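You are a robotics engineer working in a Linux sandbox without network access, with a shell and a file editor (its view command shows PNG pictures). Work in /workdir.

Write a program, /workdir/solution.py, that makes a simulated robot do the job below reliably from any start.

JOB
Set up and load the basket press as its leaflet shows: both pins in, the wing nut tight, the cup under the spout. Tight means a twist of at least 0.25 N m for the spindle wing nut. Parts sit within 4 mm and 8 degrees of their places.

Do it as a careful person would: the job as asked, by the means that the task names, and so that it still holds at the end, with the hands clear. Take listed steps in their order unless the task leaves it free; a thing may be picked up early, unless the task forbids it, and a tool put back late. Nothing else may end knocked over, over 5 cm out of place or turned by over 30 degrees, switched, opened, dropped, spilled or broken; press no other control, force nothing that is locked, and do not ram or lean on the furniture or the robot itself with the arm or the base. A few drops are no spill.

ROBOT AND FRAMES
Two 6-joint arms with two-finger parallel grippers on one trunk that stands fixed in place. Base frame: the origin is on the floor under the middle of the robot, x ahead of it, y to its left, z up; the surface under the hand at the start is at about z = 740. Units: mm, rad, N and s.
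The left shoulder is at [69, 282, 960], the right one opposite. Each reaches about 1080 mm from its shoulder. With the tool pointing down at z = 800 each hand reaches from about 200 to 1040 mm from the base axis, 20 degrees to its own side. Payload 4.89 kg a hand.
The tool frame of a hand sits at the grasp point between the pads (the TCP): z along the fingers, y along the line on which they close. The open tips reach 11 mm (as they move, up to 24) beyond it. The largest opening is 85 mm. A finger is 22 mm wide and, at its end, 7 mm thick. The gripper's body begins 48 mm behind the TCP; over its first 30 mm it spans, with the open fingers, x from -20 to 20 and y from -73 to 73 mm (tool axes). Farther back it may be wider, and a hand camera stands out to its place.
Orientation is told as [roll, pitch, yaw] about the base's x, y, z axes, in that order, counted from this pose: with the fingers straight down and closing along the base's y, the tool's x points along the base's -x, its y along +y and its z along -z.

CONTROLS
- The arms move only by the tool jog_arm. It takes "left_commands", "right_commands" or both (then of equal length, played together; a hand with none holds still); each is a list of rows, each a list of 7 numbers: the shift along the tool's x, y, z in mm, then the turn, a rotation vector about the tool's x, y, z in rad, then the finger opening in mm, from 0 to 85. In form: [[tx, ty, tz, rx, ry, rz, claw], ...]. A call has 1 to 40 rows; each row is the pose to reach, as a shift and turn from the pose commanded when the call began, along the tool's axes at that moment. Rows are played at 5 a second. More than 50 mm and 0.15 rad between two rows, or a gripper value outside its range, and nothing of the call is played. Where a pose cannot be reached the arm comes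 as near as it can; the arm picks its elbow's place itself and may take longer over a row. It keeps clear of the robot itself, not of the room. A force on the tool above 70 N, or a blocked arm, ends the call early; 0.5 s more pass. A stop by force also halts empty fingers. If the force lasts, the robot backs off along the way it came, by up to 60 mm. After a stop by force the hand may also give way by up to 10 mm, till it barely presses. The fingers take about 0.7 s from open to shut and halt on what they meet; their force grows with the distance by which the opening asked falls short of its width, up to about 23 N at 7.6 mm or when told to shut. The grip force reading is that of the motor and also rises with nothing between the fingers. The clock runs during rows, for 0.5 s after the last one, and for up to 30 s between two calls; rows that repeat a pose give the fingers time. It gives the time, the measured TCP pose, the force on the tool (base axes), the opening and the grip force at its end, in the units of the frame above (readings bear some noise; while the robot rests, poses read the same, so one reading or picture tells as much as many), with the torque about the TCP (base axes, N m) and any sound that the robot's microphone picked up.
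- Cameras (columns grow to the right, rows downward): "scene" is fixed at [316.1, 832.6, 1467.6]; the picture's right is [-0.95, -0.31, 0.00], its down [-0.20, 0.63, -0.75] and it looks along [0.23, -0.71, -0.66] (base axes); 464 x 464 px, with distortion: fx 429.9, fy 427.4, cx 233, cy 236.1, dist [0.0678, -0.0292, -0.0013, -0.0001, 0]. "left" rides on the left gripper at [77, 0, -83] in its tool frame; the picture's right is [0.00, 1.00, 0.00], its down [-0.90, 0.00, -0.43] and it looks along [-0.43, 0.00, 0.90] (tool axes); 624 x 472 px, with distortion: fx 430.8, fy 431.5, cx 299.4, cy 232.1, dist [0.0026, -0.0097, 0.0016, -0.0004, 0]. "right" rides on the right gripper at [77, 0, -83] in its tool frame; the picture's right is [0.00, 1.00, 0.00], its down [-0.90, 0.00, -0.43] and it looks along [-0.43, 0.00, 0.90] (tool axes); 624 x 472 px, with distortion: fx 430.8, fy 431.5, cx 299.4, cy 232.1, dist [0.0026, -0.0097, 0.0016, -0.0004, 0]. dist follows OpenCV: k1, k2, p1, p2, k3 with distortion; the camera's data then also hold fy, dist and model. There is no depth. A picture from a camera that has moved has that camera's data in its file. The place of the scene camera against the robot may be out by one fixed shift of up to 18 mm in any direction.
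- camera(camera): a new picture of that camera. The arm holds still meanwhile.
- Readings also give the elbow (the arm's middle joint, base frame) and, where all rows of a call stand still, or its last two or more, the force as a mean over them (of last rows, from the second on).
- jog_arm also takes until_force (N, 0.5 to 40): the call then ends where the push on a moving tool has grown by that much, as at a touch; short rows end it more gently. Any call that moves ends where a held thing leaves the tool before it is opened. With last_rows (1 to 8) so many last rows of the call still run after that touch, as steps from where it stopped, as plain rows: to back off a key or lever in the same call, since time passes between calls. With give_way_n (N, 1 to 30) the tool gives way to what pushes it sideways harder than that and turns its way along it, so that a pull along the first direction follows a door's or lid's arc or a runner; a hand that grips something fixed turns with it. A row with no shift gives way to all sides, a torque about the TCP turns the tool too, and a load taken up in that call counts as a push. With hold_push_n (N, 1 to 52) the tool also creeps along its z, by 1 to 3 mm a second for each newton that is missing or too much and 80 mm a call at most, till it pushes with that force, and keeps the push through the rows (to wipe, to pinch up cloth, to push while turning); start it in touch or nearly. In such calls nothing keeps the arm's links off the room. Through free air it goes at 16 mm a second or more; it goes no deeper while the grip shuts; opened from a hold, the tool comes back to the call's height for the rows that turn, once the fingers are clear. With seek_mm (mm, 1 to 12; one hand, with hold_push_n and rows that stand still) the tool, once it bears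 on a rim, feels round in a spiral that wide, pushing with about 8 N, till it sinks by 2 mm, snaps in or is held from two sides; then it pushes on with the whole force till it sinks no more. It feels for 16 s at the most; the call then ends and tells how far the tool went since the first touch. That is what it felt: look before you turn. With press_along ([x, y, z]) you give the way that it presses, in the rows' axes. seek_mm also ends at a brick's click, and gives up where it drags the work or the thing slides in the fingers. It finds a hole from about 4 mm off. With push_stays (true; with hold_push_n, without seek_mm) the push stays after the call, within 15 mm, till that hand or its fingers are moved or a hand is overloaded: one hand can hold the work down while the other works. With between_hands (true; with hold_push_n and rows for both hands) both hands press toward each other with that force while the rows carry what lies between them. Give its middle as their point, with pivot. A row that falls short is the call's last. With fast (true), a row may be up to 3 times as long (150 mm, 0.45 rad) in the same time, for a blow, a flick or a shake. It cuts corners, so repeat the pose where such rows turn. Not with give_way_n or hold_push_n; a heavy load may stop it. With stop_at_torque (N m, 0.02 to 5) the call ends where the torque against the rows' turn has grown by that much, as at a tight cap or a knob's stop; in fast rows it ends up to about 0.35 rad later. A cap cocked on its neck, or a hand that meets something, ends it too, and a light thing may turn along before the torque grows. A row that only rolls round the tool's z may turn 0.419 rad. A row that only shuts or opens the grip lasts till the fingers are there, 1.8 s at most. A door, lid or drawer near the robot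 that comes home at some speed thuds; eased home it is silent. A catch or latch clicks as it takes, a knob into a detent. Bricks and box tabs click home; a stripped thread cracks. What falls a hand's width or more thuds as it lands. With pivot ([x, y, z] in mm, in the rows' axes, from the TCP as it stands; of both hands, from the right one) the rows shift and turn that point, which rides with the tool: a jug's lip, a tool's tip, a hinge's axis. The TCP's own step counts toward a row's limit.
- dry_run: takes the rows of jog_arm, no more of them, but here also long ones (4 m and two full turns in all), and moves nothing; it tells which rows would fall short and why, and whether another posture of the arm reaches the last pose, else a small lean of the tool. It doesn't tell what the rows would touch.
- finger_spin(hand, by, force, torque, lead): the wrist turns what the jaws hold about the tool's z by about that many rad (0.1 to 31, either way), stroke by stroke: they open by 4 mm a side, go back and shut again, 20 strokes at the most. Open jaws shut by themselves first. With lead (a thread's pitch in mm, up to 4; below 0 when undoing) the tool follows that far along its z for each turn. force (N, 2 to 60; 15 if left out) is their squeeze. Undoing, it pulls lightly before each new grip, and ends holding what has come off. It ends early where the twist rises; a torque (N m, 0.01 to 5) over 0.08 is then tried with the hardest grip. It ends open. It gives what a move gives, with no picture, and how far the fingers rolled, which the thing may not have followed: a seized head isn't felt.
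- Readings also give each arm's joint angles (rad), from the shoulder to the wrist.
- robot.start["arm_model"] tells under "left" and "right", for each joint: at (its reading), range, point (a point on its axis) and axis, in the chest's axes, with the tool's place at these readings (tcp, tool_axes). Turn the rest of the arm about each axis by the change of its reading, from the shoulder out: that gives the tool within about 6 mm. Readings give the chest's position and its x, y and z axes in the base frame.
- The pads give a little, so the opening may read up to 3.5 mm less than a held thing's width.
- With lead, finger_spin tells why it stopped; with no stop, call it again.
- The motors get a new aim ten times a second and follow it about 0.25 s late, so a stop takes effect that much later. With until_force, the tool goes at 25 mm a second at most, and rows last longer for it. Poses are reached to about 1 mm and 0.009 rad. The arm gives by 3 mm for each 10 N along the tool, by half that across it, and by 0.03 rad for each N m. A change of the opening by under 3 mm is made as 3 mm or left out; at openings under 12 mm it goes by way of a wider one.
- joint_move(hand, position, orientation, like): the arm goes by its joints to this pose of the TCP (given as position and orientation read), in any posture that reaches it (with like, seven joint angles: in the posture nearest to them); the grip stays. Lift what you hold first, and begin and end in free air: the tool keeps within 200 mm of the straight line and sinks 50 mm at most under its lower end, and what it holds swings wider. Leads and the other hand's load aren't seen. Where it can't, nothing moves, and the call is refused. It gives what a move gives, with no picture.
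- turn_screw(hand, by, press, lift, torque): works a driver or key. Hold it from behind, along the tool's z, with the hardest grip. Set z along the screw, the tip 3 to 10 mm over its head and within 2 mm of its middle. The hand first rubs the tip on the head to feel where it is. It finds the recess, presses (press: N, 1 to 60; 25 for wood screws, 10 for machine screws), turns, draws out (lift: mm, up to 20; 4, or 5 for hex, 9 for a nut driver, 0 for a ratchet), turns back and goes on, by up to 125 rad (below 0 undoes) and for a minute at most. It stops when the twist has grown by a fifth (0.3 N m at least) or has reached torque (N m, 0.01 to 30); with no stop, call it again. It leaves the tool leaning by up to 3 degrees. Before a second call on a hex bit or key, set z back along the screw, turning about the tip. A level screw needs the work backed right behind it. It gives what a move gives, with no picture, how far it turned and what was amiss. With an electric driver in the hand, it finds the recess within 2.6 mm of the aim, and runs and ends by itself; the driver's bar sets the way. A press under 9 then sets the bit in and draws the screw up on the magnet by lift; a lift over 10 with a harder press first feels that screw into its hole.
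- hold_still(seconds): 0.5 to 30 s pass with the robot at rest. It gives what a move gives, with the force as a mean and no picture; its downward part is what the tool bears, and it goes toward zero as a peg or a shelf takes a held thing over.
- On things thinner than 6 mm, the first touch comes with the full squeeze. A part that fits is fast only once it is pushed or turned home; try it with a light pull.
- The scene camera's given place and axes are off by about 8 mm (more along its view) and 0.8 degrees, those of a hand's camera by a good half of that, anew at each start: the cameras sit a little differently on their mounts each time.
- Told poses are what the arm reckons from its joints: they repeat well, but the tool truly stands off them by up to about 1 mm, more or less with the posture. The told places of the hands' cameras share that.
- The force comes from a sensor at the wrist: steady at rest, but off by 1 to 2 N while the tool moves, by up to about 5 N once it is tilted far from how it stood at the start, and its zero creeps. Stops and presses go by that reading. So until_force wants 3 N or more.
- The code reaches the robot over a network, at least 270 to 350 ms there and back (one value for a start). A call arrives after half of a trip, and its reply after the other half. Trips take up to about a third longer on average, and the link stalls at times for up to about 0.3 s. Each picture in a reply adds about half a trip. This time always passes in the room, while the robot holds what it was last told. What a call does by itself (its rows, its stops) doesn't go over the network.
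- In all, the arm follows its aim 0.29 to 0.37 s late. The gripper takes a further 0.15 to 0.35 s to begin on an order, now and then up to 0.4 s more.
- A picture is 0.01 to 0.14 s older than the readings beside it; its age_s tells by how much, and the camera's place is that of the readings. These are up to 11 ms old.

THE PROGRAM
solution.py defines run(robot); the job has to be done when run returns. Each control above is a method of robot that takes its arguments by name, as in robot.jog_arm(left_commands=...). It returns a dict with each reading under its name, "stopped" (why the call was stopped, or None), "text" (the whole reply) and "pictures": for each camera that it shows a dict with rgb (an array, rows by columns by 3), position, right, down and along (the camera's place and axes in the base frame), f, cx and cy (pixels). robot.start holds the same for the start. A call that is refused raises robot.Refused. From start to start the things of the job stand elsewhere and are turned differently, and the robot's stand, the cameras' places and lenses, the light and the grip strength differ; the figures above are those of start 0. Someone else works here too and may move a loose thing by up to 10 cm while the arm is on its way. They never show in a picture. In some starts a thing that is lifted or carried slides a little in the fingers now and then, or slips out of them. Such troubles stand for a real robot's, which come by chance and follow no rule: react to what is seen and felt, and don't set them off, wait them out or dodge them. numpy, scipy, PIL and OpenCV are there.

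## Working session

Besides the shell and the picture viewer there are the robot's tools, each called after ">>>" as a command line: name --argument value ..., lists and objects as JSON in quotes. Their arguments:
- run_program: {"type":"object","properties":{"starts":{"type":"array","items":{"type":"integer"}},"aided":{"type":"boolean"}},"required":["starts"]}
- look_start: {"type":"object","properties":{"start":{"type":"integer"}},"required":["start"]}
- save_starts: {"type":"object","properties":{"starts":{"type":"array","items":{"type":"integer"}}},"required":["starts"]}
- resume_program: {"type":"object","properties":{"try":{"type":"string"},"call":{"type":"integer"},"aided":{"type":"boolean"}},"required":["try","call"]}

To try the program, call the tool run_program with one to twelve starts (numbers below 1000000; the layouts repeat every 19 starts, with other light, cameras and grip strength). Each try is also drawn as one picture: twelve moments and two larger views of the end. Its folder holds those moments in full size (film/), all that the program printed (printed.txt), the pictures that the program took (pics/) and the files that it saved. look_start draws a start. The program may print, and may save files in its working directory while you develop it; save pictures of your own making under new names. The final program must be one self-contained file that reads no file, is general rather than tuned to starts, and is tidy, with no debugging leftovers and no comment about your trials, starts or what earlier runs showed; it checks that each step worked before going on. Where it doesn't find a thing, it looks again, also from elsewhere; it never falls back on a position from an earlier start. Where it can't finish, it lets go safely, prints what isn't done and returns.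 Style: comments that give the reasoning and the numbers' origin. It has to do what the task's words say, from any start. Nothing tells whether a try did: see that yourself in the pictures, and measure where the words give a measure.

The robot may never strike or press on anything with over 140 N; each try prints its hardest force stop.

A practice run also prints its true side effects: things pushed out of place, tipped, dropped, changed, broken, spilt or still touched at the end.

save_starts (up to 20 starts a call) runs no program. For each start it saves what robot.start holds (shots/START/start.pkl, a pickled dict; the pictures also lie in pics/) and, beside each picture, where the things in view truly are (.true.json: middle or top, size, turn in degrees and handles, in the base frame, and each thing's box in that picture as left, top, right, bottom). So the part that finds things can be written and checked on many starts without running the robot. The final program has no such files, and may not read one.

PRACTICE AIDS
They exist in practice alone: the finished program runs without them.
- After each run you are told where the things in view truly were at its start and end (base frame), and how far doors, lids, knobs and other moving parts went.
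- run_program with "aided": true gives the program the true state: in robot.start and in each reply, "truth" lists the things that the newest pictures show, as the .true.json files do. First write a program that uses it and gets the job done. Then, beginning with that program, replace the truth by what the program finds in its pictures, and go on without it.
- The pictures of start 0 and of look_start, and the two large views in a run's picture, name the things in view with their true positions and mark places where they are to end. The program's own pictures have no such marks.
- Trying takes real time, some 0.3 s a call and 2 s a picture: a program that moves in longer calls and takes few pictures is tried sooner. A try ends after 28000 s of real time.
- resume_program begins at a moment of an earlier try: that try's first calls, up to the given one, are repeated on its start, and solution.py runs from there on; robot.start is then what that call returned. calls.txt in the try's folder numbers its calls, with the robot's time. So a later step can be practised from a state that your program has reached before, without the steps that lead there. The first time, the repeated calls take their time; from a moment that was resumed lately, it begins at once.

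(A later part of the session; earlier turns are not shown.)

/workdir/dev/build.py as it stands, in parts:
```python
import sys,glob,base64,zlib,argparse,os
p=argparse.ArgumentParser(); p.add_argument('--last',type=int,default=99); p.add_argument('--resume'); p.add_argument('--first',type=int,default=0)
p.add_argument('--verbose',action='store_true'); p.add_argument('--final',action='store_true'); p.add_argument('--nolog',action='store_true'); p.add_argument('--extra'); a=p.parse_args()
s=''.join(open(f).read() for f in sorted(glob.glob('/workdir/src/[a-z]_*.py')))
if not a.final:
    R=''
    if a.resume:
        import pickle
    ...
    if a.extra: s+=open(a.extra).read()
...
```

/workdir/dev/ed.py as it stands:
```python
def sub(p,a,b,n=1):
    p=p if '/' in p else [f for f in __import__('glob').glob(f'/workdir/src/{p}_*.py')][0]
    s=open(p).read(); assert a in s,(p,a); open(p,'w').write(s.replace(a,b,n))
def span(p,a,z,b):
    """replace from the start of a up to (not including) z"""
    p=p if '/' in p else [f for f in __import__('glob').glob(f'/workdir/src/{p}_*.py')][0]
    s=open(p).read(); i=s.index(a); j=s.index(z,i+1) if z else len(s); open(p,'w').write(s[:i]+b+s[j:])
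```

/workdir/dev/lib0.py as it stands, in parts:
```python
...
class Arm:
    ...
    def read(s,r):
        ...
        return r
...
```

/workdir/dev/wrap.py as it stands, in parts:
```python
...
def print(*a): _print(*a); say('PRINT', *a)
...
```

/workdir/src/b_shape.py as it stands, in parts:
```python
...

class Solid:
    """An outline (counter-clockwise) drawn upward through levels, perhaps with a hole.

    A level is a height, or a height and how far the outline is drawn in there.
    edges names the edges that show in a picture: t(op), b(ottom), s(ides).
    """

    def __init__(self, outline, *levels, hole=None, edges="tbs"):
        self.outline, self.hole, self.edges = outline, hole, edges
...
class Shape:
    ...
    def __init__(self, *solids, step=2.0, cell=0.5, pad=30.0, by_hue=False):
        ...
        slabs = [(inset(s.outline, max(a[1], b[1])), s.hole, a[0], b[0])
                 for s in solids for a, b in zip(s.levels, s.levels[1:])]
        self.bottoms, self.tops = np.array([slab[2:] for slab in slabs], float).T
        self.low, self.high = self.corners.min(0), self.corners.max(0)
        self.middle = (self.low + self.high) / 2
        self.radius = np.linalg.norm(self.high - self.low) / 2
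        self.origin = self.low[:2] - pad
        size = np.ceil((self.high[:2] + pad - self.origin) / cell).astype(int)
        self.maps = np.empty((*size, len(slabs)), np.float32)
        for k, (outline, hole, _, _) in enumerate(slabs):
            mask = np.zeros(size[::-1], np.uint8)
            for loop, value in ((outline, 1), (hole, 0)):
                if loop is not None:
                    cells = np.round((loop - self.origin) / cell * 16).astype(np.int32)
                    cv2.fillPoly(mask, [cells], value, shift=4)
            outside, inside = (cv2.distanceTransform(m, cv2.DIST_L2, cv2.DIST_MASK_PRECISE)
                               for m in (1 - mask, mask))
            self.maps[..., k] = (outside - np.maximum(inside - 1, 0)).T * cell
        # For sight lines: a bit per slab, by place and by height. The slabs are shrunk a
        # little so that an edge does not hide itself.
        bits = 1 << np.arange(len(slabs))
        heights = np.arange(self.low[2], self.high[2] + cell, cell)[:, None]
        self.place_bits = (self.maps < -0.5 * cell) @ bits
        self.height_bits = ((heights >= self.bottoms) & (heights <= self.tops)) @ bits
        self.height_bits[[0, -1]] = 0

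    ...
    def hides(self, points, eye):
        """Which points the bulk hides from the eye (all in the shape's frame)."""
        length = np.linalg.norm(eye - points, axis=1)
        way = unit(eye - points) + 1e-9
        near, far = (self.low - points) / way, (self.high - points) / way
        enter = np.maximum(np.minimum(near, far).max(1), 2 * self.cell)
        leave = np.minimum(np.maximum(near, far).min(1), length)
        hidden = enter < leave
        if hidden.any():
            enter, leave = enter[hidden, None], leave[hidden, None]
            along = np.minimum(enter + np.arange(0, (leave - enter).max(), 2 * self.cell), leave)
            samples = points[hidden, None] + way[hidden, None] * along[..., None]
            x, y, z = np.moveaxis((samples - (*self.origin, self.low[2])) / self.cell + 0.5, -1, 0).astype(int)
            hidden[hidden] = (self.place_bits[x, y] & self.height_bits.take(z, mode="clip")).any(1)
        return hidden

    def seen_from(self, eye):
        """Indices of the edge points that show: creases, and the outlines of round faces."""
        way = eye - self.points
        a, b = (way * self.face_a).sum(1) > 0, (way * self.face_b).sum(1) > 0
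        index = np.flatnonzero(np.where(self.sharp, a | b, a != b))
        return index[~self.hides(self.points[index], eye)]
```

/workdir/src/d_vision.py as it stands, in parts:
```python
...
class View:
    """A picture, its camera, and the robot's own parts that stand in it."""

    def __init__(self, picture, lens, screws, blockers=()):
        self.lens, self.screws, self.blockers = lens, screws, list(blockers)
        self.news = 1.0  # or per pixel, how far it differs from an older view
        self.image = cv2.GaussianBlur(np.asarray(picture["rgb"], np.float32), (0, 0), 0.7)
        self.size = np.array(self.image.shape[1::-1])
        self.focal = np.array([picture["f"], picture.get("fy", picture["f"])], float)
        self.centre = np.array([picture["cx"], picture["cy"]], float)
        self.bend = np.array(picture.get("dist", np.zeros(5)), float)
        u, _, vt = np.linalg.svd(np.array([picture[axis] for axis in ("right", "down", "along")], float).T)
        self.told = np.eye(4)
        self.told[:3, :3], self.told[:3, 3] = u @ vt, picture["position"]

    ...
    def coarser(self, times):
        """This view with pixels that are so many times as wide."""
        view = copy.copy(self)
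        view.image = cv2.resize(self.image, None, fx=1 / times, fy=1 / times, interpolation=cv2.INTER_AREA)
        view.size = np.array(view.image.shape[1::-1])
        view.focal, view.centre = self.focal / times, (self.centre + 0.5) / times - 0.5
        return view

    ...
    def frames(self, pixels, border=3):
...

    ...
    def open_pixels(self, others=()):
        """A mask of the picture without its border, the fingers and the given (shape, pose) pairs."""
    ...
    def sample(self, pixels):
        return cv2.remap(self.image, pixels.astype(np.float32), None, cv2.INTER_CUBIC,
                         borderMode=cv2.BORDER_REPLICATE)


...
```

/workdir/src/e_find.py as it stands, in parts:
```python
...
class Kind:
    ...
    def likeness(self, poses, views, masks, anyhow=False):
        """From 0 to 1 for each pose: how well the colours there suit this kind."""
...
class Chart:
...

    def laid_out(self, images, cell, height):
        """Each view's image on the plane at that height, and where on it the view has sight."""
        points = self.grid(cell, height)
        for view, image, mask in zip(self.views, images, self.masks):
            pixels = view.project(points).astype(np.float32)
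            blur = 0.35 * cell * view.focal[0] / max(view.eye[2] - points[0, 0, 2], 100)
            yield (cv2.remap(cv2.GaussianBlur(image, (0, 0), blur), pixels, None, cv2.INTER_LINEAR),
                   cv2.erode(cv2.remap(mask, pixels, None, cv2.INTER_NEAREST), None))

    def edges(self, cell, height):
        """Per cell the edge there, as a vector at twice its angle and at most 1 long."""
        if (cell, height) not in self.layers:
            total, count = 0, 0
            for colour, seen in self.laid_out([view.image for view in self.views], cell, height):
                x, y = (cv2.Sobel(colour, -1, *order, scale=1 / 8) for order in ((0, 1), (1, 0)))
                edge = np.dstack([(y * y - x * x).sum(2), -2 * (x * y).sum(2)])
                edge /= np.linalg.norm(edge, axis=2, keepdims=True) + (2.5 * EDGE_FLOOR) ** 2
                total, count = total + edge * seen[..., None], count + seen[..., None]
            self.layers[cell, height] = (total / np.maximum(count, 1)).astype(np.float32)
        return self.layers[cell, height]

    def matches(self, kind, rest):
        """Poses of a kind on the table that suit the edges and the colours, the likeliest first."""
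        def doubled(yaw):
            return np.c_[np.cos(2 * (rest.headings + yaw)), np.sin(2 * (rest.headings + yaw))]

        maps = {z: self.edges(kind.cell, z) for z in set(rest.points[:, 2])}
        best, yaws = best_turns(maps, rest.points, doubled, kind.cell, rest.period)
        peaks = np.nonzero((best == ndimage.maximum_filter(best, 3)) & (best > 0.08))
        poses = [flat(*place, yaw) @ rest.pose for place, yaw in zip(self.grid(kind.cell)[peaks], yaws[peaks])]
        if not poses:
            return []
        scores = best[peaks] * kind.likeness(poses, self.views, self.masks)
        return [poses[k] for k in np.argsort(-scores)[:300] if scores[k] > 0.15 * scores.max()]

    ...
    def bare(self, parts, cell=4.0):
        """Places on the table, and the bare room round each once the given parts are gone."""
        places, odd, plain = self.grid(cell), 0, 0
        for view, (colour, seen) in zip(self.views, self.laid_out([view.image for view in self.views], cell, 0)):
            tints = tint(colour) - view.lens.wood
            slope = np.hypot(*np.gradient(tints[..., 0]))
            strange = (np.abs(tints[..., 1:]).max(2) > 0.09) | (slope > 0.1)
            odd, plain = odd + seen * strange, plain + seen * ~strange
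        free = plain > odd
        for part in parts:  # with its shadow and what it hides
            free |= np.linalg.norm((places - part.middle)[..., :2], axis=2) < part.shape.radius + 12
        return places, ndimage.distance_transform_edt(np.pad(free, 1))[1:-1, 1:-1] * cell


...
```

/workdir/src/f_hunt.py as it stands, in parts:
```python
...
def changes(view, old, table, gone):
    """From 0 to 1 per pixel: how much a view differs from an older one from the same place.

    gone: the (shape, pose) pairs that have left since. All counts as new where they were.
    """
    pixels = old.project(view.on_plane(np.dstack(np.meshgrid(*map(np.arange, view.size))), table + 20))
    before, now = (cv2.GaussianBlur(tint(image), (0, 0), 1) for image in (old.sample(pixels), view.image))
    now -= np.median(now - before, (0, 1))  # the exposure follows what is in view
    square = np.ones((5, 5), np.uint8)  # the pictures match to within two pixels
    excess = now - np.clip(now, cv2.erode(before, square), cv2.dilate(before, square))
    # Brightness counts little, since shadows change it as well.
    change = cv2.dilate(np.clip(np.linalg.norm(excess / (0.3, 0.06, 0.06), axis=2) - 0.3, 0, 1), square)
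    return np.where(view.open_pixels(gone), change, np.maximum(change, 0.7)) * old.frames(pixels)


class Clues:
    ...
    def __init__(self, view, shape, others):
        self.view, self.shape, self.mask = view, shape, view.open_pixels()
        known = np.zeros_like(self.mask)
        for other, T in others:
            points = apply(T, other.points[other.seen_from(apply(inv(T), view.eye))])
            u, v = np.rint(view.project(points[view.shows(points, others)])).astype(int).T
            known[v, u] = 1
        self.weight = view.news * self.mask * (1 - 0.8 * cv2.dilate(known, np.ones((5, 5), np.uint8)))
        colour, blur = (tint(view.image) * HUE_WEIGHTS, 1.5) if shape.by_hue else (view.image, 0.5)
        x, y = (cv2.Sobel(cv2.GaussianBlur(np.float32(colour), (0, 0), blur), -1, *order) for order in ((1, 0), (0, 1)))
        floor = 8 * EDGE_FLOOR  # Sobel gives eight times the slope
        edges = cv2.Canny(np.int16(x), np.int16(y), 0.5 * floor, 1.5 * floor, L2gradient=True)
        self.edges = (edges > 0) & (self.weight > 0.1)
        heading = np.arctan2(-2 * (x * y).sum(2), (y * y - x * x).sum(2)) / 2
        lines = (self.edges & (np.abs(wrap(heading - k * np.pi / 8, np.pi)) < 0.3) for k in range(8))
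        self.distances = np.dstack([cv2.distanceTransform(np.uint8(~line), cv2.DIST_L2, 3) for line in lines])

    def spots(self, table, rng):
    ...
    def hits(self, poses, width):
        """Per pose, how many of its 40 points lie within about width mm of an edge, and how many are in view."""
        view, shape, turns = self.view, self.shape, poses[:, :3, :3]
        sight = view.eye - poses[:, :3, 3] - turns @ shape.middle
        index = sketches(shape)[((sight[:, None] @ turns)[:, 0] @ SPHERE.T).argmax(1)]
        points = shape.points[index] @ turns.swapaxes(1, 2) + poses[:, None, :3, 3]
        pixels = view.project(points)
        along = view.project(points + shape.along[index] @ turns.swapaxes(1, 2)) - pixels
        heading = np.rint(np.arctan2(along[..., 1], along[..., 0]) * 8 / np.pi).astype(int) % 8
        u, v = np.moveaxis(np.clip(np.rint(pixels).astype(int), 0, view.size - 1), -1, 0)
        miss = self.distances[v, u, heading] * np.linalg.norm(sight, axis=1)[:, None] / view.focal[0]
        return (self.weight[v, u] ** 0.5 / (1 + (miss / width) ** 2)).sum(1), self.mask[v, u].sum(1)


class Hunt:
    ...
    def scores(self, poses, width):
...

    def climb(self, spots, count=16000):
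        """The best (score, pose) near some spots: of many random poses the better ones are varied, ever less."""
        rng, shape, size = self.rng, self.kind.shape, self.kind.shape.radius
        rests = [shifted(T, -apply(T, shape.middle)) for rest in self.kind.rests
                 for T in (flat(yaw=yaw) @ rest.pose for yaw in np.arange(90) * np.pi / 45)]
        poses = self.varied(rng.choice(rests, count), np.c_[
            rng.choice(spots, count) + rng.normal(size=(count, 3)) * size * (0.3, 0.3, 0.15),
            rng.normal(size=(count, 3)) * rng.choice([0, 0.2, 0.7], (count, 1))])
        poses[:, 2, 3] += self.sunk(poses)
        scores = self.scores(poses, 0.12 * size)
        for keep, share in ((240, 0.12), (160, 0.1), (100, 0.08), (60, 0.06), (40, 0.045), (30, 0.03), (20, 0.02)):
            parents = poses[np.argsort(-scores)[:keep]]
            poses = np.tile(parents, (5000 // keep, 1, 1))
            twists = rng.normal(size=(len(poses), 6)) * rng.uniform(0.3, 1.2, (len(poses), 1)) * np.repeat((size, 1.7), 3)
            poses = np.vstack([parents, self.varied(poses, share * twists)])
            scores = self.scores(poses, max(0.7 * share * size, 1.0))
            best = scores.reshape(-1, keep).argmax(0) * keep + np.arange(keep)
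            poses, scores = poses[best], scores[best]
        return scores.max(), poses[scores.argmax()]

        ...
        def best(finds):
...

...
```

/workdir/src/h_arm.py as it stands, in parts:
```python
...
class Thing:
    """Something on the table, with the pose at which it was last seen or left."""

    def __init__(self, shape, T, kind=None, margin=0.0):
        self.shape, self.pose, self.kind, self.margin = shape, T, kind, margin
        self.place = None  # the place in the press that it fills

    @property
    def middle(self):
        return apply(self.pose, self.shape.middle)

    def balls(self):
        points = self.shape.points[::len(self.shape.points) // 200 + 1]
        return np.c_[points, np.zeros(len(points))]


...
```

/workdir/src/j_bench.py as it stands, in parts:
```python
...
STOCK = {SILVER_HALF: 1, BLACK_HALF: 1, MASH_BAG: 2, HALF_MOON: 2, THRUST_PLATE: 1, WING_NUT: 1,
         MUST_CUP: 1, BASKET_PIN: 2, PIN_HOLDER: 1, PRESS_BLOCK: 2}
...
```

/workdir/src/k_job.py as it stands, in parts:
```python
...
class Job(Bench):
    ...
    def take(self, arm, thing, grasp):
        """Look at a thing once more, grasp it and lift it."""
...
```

```bash
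cd /workdir; sed -n 47,68p src/e_find.py; sed -n 1,45p src/c_kit.py; python - <<'EOF'
exec(open('/workdir/dev/L.py').read())
for k in STOCK: v=k.shape; print(k.name,v.maps.shape,v.maps.nbytes>>20,v.place_bits.nbytes>>20,len(v.points),[len(p[0]) for p in k.patches])
EOF
```

```text
    def likeness(self, poses, views, masks, anyhow=False):
        """From 0 to 1 for each pose: how well the colours there suit this kind."""
        poses, result = np.array(poses), 1.0
        patches = self.cores if anyhow or not self.upright(poses[0]) else self.patches
        for spots, middle, scatter in patches:
            points = spots @ poses[:, :3, :3].swapaxes(1, 2) + poses[:, None, :3, 3]
            total, count = 0.03, 0.1  # what no view shows is in doubt
            for view, mask in zip(views, masks):
                seen = cv2.remap(mask, view.project(points).astype(np.float32), None, cv2.INTER_NEAREST)
                misfit = (((view.tints(points) - middle) / scatter) ** 2).sum(2)
                total, count = total + (seen / (1 + misfit / 12) ** 2).mean(1), count + seen.mean(1)
            result = result * total / count
        return result ** (1 / len(patches))


def ring(radius, z, sweep=np.pi, y=0.0, count=10):
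    return np.c_[arc(radius, -sweep, sweep, (0, y), count), np.full(count, z)]


def half_kind(name, lug_top, lug_tint):
    lugs = np.vstack([ring(5.8, lug_top, y=y) for y in (-POST_Y, POST_Y)])
    # With its hollow side down, a half leans on its lugs.
# --------------------------------------------------------------------------------------
# The kit, in mm. The sizes were measured by fitting these shapes to close pictures.
# The press's frame lies on the table under the spindle, with x away from the spout.
# --------------------------------------------------------------------------------------
TABLE = 740.0  # the table's height in the base frame, as the task gives it
BASE_TOP, FLOOR, POST_TOP, SPINDLE_TOP = 6.0, 65.5, 111.5, 196.0
POST_Y, CUP_X, CUP_LEVEL = 77.0, -116.6, 8.0
HALF_HEIGHT, BAG_HEIGHT, BOARD_HEIGHT, BLOCK_HEIGHT, PLATE_HEIGHT = 72.0, 52.0, 14.0, 26.0, 22.0
BLACK_LUG_TOP, SILVER_LUG_TOP = 53.5, 61.0
PIN_SHAFT, PIN_HEAD = 32.0, 17.5
RIM = FLOOR + HALF_HEIGHT

PRESS = Shape(
    Solid(box(-146.4, 92.3, -104, 104), 0, BASE_TOP, edges="t"),
    *(Solid(disc(5.4, x, y), BASE_TOP, 11, edges="t") for x in (-135.9, 80.2) for y in (-93, 93)),
    Solid(disc(27.7, -116.9), BASE_TOP, 7.4, hole=disc(24.2, -116.9), edges="t"),
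    Solid(np.vstack([arc(72, -2.93, 2.93, count=68), arc(68.9, 2.93, -2.93, count=68)]),
          FLOOR, 74.6, edges="t"),
    Solid(disc(72), FLOOR - 3, FLOOR, edges=""),
    Solid(box(-101.6, -68, -14.6, 14.6), FLOOR - 3, 72, edges="t"),
    *(Solid(disc(7.5, 0, y), BASE_TOP, POST_TOP, hole=disc(3.35, 0, y), edges="ts")
      for y in (-POST_Y, POST_Y)),
    Solid(disc(6.9), FLOOR, SPINDLE_TOP - 4, (SPINDLE_TOP + 0.3, 1.8), edges="ts"),
    step=3.0)


def basket_half(lug_top):
    """Ten staves, two hoops, two lugs; x runs from the basket's axis to the middle stave gap."""
    staves = [Solid(turned(box(53.6, 58.9, -6.55, 6.55), (k - 4.5) * np.pi / 10), 0, 71.6, edges="ts")
              for k in range(10)]
    hoop = np.vstack([arc(60.3, -1.53, 1.53, count=40), arc(58.6, 1.53, -1.53, count=40)])
    lugs = [Solid(disc(8.1, 0, y), lug_top - 6.7, lug_top, hole=disc(3.45, 0, y), edges="tb")
            for y in (-POST_Y, POST_Y)]
    return Shape(*staves, Solid(hoop, 10.4, 24.4, edges="tb"), Solid(hoop, 47.3, 61.3, edges="tb"), *lugs)


def mirrored(half_outline):
    """A whole outline from its half with y >= 0."""
    upper = np.array(half_outline, float)
    return np.vstack([upper[:-1], upper[:0:-1] * (1, -1)])


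# The cloth shines grey toward its outline, so that only the hue shows where a bag ends.
BAG = Shape(Solid(
    mirrored([(50, 0), (49.2, 8.3), (47, 16.8), (43.4, 24.8), (38, 32.2), (31.3, 39), (23.2, 44.1), (15.4, 46.6),
silver-hooped half (257, 461, 14) 6 0 2372 [20]
black-hooped half (257, 461, 14) 6 0 2372 [20]
mash bag (219, 308, 7) 1 0 1150 [10, 10]
half-moon board (219, 321, 1) 0 0 608 [10]
thrust plate (256, 256, 2) 0 0 504 [10]
wing nut (239, 177, 3) 0 0 503 [10]
cup (216, 216, 3) 0 0 1110 [10]
pin (296, 296, 4) 1 0 760 [7, 7]
pin block (300, 192, 2) 0 0 200 [10]
press block (265, 162, 1) 0 0 236 [9, 9, 9]
```

```bash
cd /workdir; cp -r src /tmp/src_033; cat > /tmp/e1.py <<'EOF'
exec(open('/workdir/dev/ed.py').read())
sub('b','np.empty((*size, len(slabs)), np.float32)','np.empty((*size, len(slabs)), np.float16)')
sub('b','''        self.place_bits = (self.maps < -0.5 * cell) @ bits
        self.height_bits = ((heights >= self.bottoms) & (heights <= self.tops)) @ bits
''','''        self.place_bits = (self.maps < -0.5 * cell) @ bits
        self.height_bits = ((heights >= self.bottoms) & (heights <= self.tops)) @ bits
''')
sub('b','bits = 1 << np.arange(len(slabs))','bits = np.uint16(1 << np.arange(len(slabs)))')
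span('b','        hidden = enter < leave\n','    def seen_from','''        hidden = enter < leave
        for some in batches(np.flatnonzero(hidden), 500):
            first, last = enter[some, None], leave[some, None]
            along = np.minimum(first + np.arange(0, (last - first).max(), 2 * self.cell), last)
            samples = points[some, None] + way[some, None] * along[..., None]
            x, y, z = np.moveaxis((samples - (*self.origin, self.low[2])) / self.cell + 0.5, -1, 0).astype(int)
            hidden[some] = (self.place_bits[x, y] & self.height_bits.take(z, mode="clip")).any(1)
        return hidden

''')
sub('b','''class Solid:''','''def batches(items, size):
    """A long list in pieces, so that the arrays that are made from it stay small."""
    return [items[k:k + size] for k in range(0, len(items), size)]


class Solid:''')
sub('d','''    """A picture, its camera, and the robot's own parts that stand in it."""
''','''    """A picture, its camera, and the robot's own parts that stand in it."""
    SHADES = 64  # per grey level: many views are kept, and so they fit into 16 bits
''')
sub('d','''        self.image = cv2.GaussianBlur(np.asarray(picture["rgb"], np.float32), (0, 0), 0.7)
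        self.size = np.array(self.image.shape[1::-1])
''','''        self.shades = np.int16(cv2.GaussianBlur(np.float32(picture["rgb"]) * self.SHADES, (0, 0), 0.7))
        self.size = np.array(self.shades.shape[1::-1])
''')
sub('d','''    @property
    def pose(self):''','''    @property
    def image(self):
        return np.float32(self.shades) / self.SHADES

    @property
    def pose(self):''')
sub('d','''        view.image = cv2.resize(self.image, None, fx=1 / times, fy=1 / times, interpolation=cv2.INTER_AREA)
        view.size = np.array(view.image.shape[1::-1])
''','''        view.shades = cv2.resize(self.shades, None, fx=1 / times, fy=1 / times, interpolation=cv2.INTER_AREA)
        view.size = np.array(view.shades.shape[1::-1])
''')
sub('d','''        return cv2.remap(self.image, pixels.astype(np.float32), None, cv2.INTER_CUBIC,
                         borderMode=cv2.BORDER_REPLICATE)
''','''        shades = cv2.remap(self.shades, np.float32(pixels), None, cv2.INTER_CUBIC, borderMode=cv2.BORDER_REPLICATE)
        return np.float32(shades) / self.SHADES
''')
sub('e','''    def laid_out(self, images, cell, height):''','''    def laid_out(self, cell, height):''')
sub('e','for view, image, mask in zip(self.views, images, self.masks):','for view, mask in zip(self.views, self.masks):')
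sub('e','cv2.GaussianBlur(image, (0, 0), blur), pixels','cv2.GaussianBlur(view.image, (0, 0), blur), pixels')
sub('e','self.laid_out([view.image for view in self.views], cell, height)','self.laid_out(cell, height)')
sub('e','self.laid_out([view.image for view in self.views], cell, 0)','self.laid_out(cell, 0)')
sub('e','(total / np.maximum(count, 1)).astype(np.float32)','np.float16(total / np.maximum(count, 1))')
sub('e','        return self.layers[cell, height]\n','        return np.float32(self.layers[cell, height])\n')
sub('e','scores = best[peaks] * kind.likeness(poses, self.views, self.masks)','scores = best[peaks] * np.hstack([kind.likeness(some, self.views, self.masks) for some in batches(poses, 2000)])')
sub('f','return np.where(view.open_pixels(gone), change, np.maximum(change, 0.7)) * old.frames(pixels)','return np.float16(np.where(view.open_pixels(gone), change, np.maximum(change, 0.7)) * old.frames(pixels))')
sub('f','self.weight = view.news * self.mask * (1 - 0.8 * cv2.dilate(known, np.ones((5, 5), np.uint8)))','self.weight = np.float16(view.news * self.mask * (1 - 0.8 * cv2.dilate(known, np.ones((5, 5), np.uint8))))')
sub('f','''        self.distances = np.dstack([cv2.distanceTransform(np.uint8(~line), cv2.DIST_L2, 3) for line in lines])
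''','''        distances = (cv2.distanceTransform(np.uint8(~line), cv2.DIST_L2, 3) for line in lines)
        self.thirds = np.dstack([cv2.convertScaleAbs(distance, alpha=3) for distance in distances])  # of a pixel
''')
sub('f','miss = self.distances[v, u, heading] * np.linalg','miss = self.thirds[v, u, heading] / 3 * np.linalg')
sub('f','return (self.weight[v, u] ** 0.5 /','return (np.float32(self.weight[v, u]) ** 0.5 /')
sub('f','scores = self.scores(poses, 0.12 * size)','scores = np.hstack([self.scores(some, 0.12 * size) for some in batches(poses, 4000)])')
EOF
python /tmp/e1.py; python dev/mem.py
```

```text
loaded rss 127 peak 128  0.9s
before calibrate rss 156 peak 166  2.0s
calibrate rss 158 peak 158  3.6s
   easel rss 150 peak 170  4.9s
   easel rss 151 peak 167  4.7s
   easel rss 160 peak 164  4.4s
   easel rss 160 peak 160  4.0s
before calibrate rss 167 peak 167  0.1s
calibrate rss 178 peak 189  10.0s
   find rss 194 peak 208  13.4s
   find rss 199 peak 207  14.0s
   find rss 195 peak 217  4.0s
   find rss 199 peak 204  4.6s
   find rss 215 peak 257  3.6s
   find rss 216 peak 216  2.4s
   find rss 219 peak 257  2.5s
   find rss 212 peak 257  6.1s
   find rss 216 peak 216  3.2s
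   find rss 216 peak 216  3.3s
   bare rss 216 peak 216  0.5s
survey rss 186 peak 215  0.1s
None [608.8  60.4 838.2]; None [868.2  59.9 872.5]; None [ 571.9 -560.5  872.5]; None [877.3 850.2 872.5]; silver-hooped half [592.8 210.5 775.9]; black-hooped half [663.6 368.3 775.9]; mash bag [410.5 327.4 766.1]; mash bag [418.  170.5 766.1]; half-moon board [414.  -14.8 747.1]; half-moon board [ 370.  -205.1  747.1]; thrust plate [688.  -81.5 751.1]; wing nut [ 823.1 -232.4  751.5]; cup [521.8 356.7 760.8]; pin [ 704.3 -343.4  747. ]; pin [ 561.1 -141.4  747. ]; pin block [ 715.8 -254.3  751.1]; press block [ 806.5 -352.6  752.8]; press block [ 572.6 -285.9  752.8];    __init__ rss 311 peak 311  11.5s
   climb rss 336 peak 336  15.8s
lead [521.83471967 356.08878909 761.40733211]
   climb rss 336 peak 336  15.4s
lead [523.5041898  349.46039098 772.87250903]
   climb rss 336 peak 336  15.9s
lead [522.57560793 352.88703343 769.58956729]
   climb rss 336 peak 336  15.6s
review rss 194 peak 336  0.0s
```

```bash
cd /workdir; sleep 45; tail -3 /tmp/t13e.out | cut -c1-120; pkill -f dev/t13.py; rm -rf runs/034_* runs/00[2-9]_* runs/01[0-4]_*; python dev/build.py; free -m
```

```text
28  press block 4 leads [0, 302, 310] q 0.49 bar 0.39 err [-0.3  0.4 -0.8] tilt 0 180 5.1 3.9
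30  half-moon board 4 leads [1, 545, 404] q 0.80 bar 0.39 err [ 0.1  0.3 -0.8] tilt 0 180 5.2 3.8
32  press block 2 leads [26, 366, 341] q 0.66 bar 0.39 err [ 0.4 -0.1 -0.4] tilt 88 90 2.6 2.9
               total        used        free      shared  buff/cache   available
Mem:            3984         358        3224          13         645        3625
Swap:              0           0           0
```

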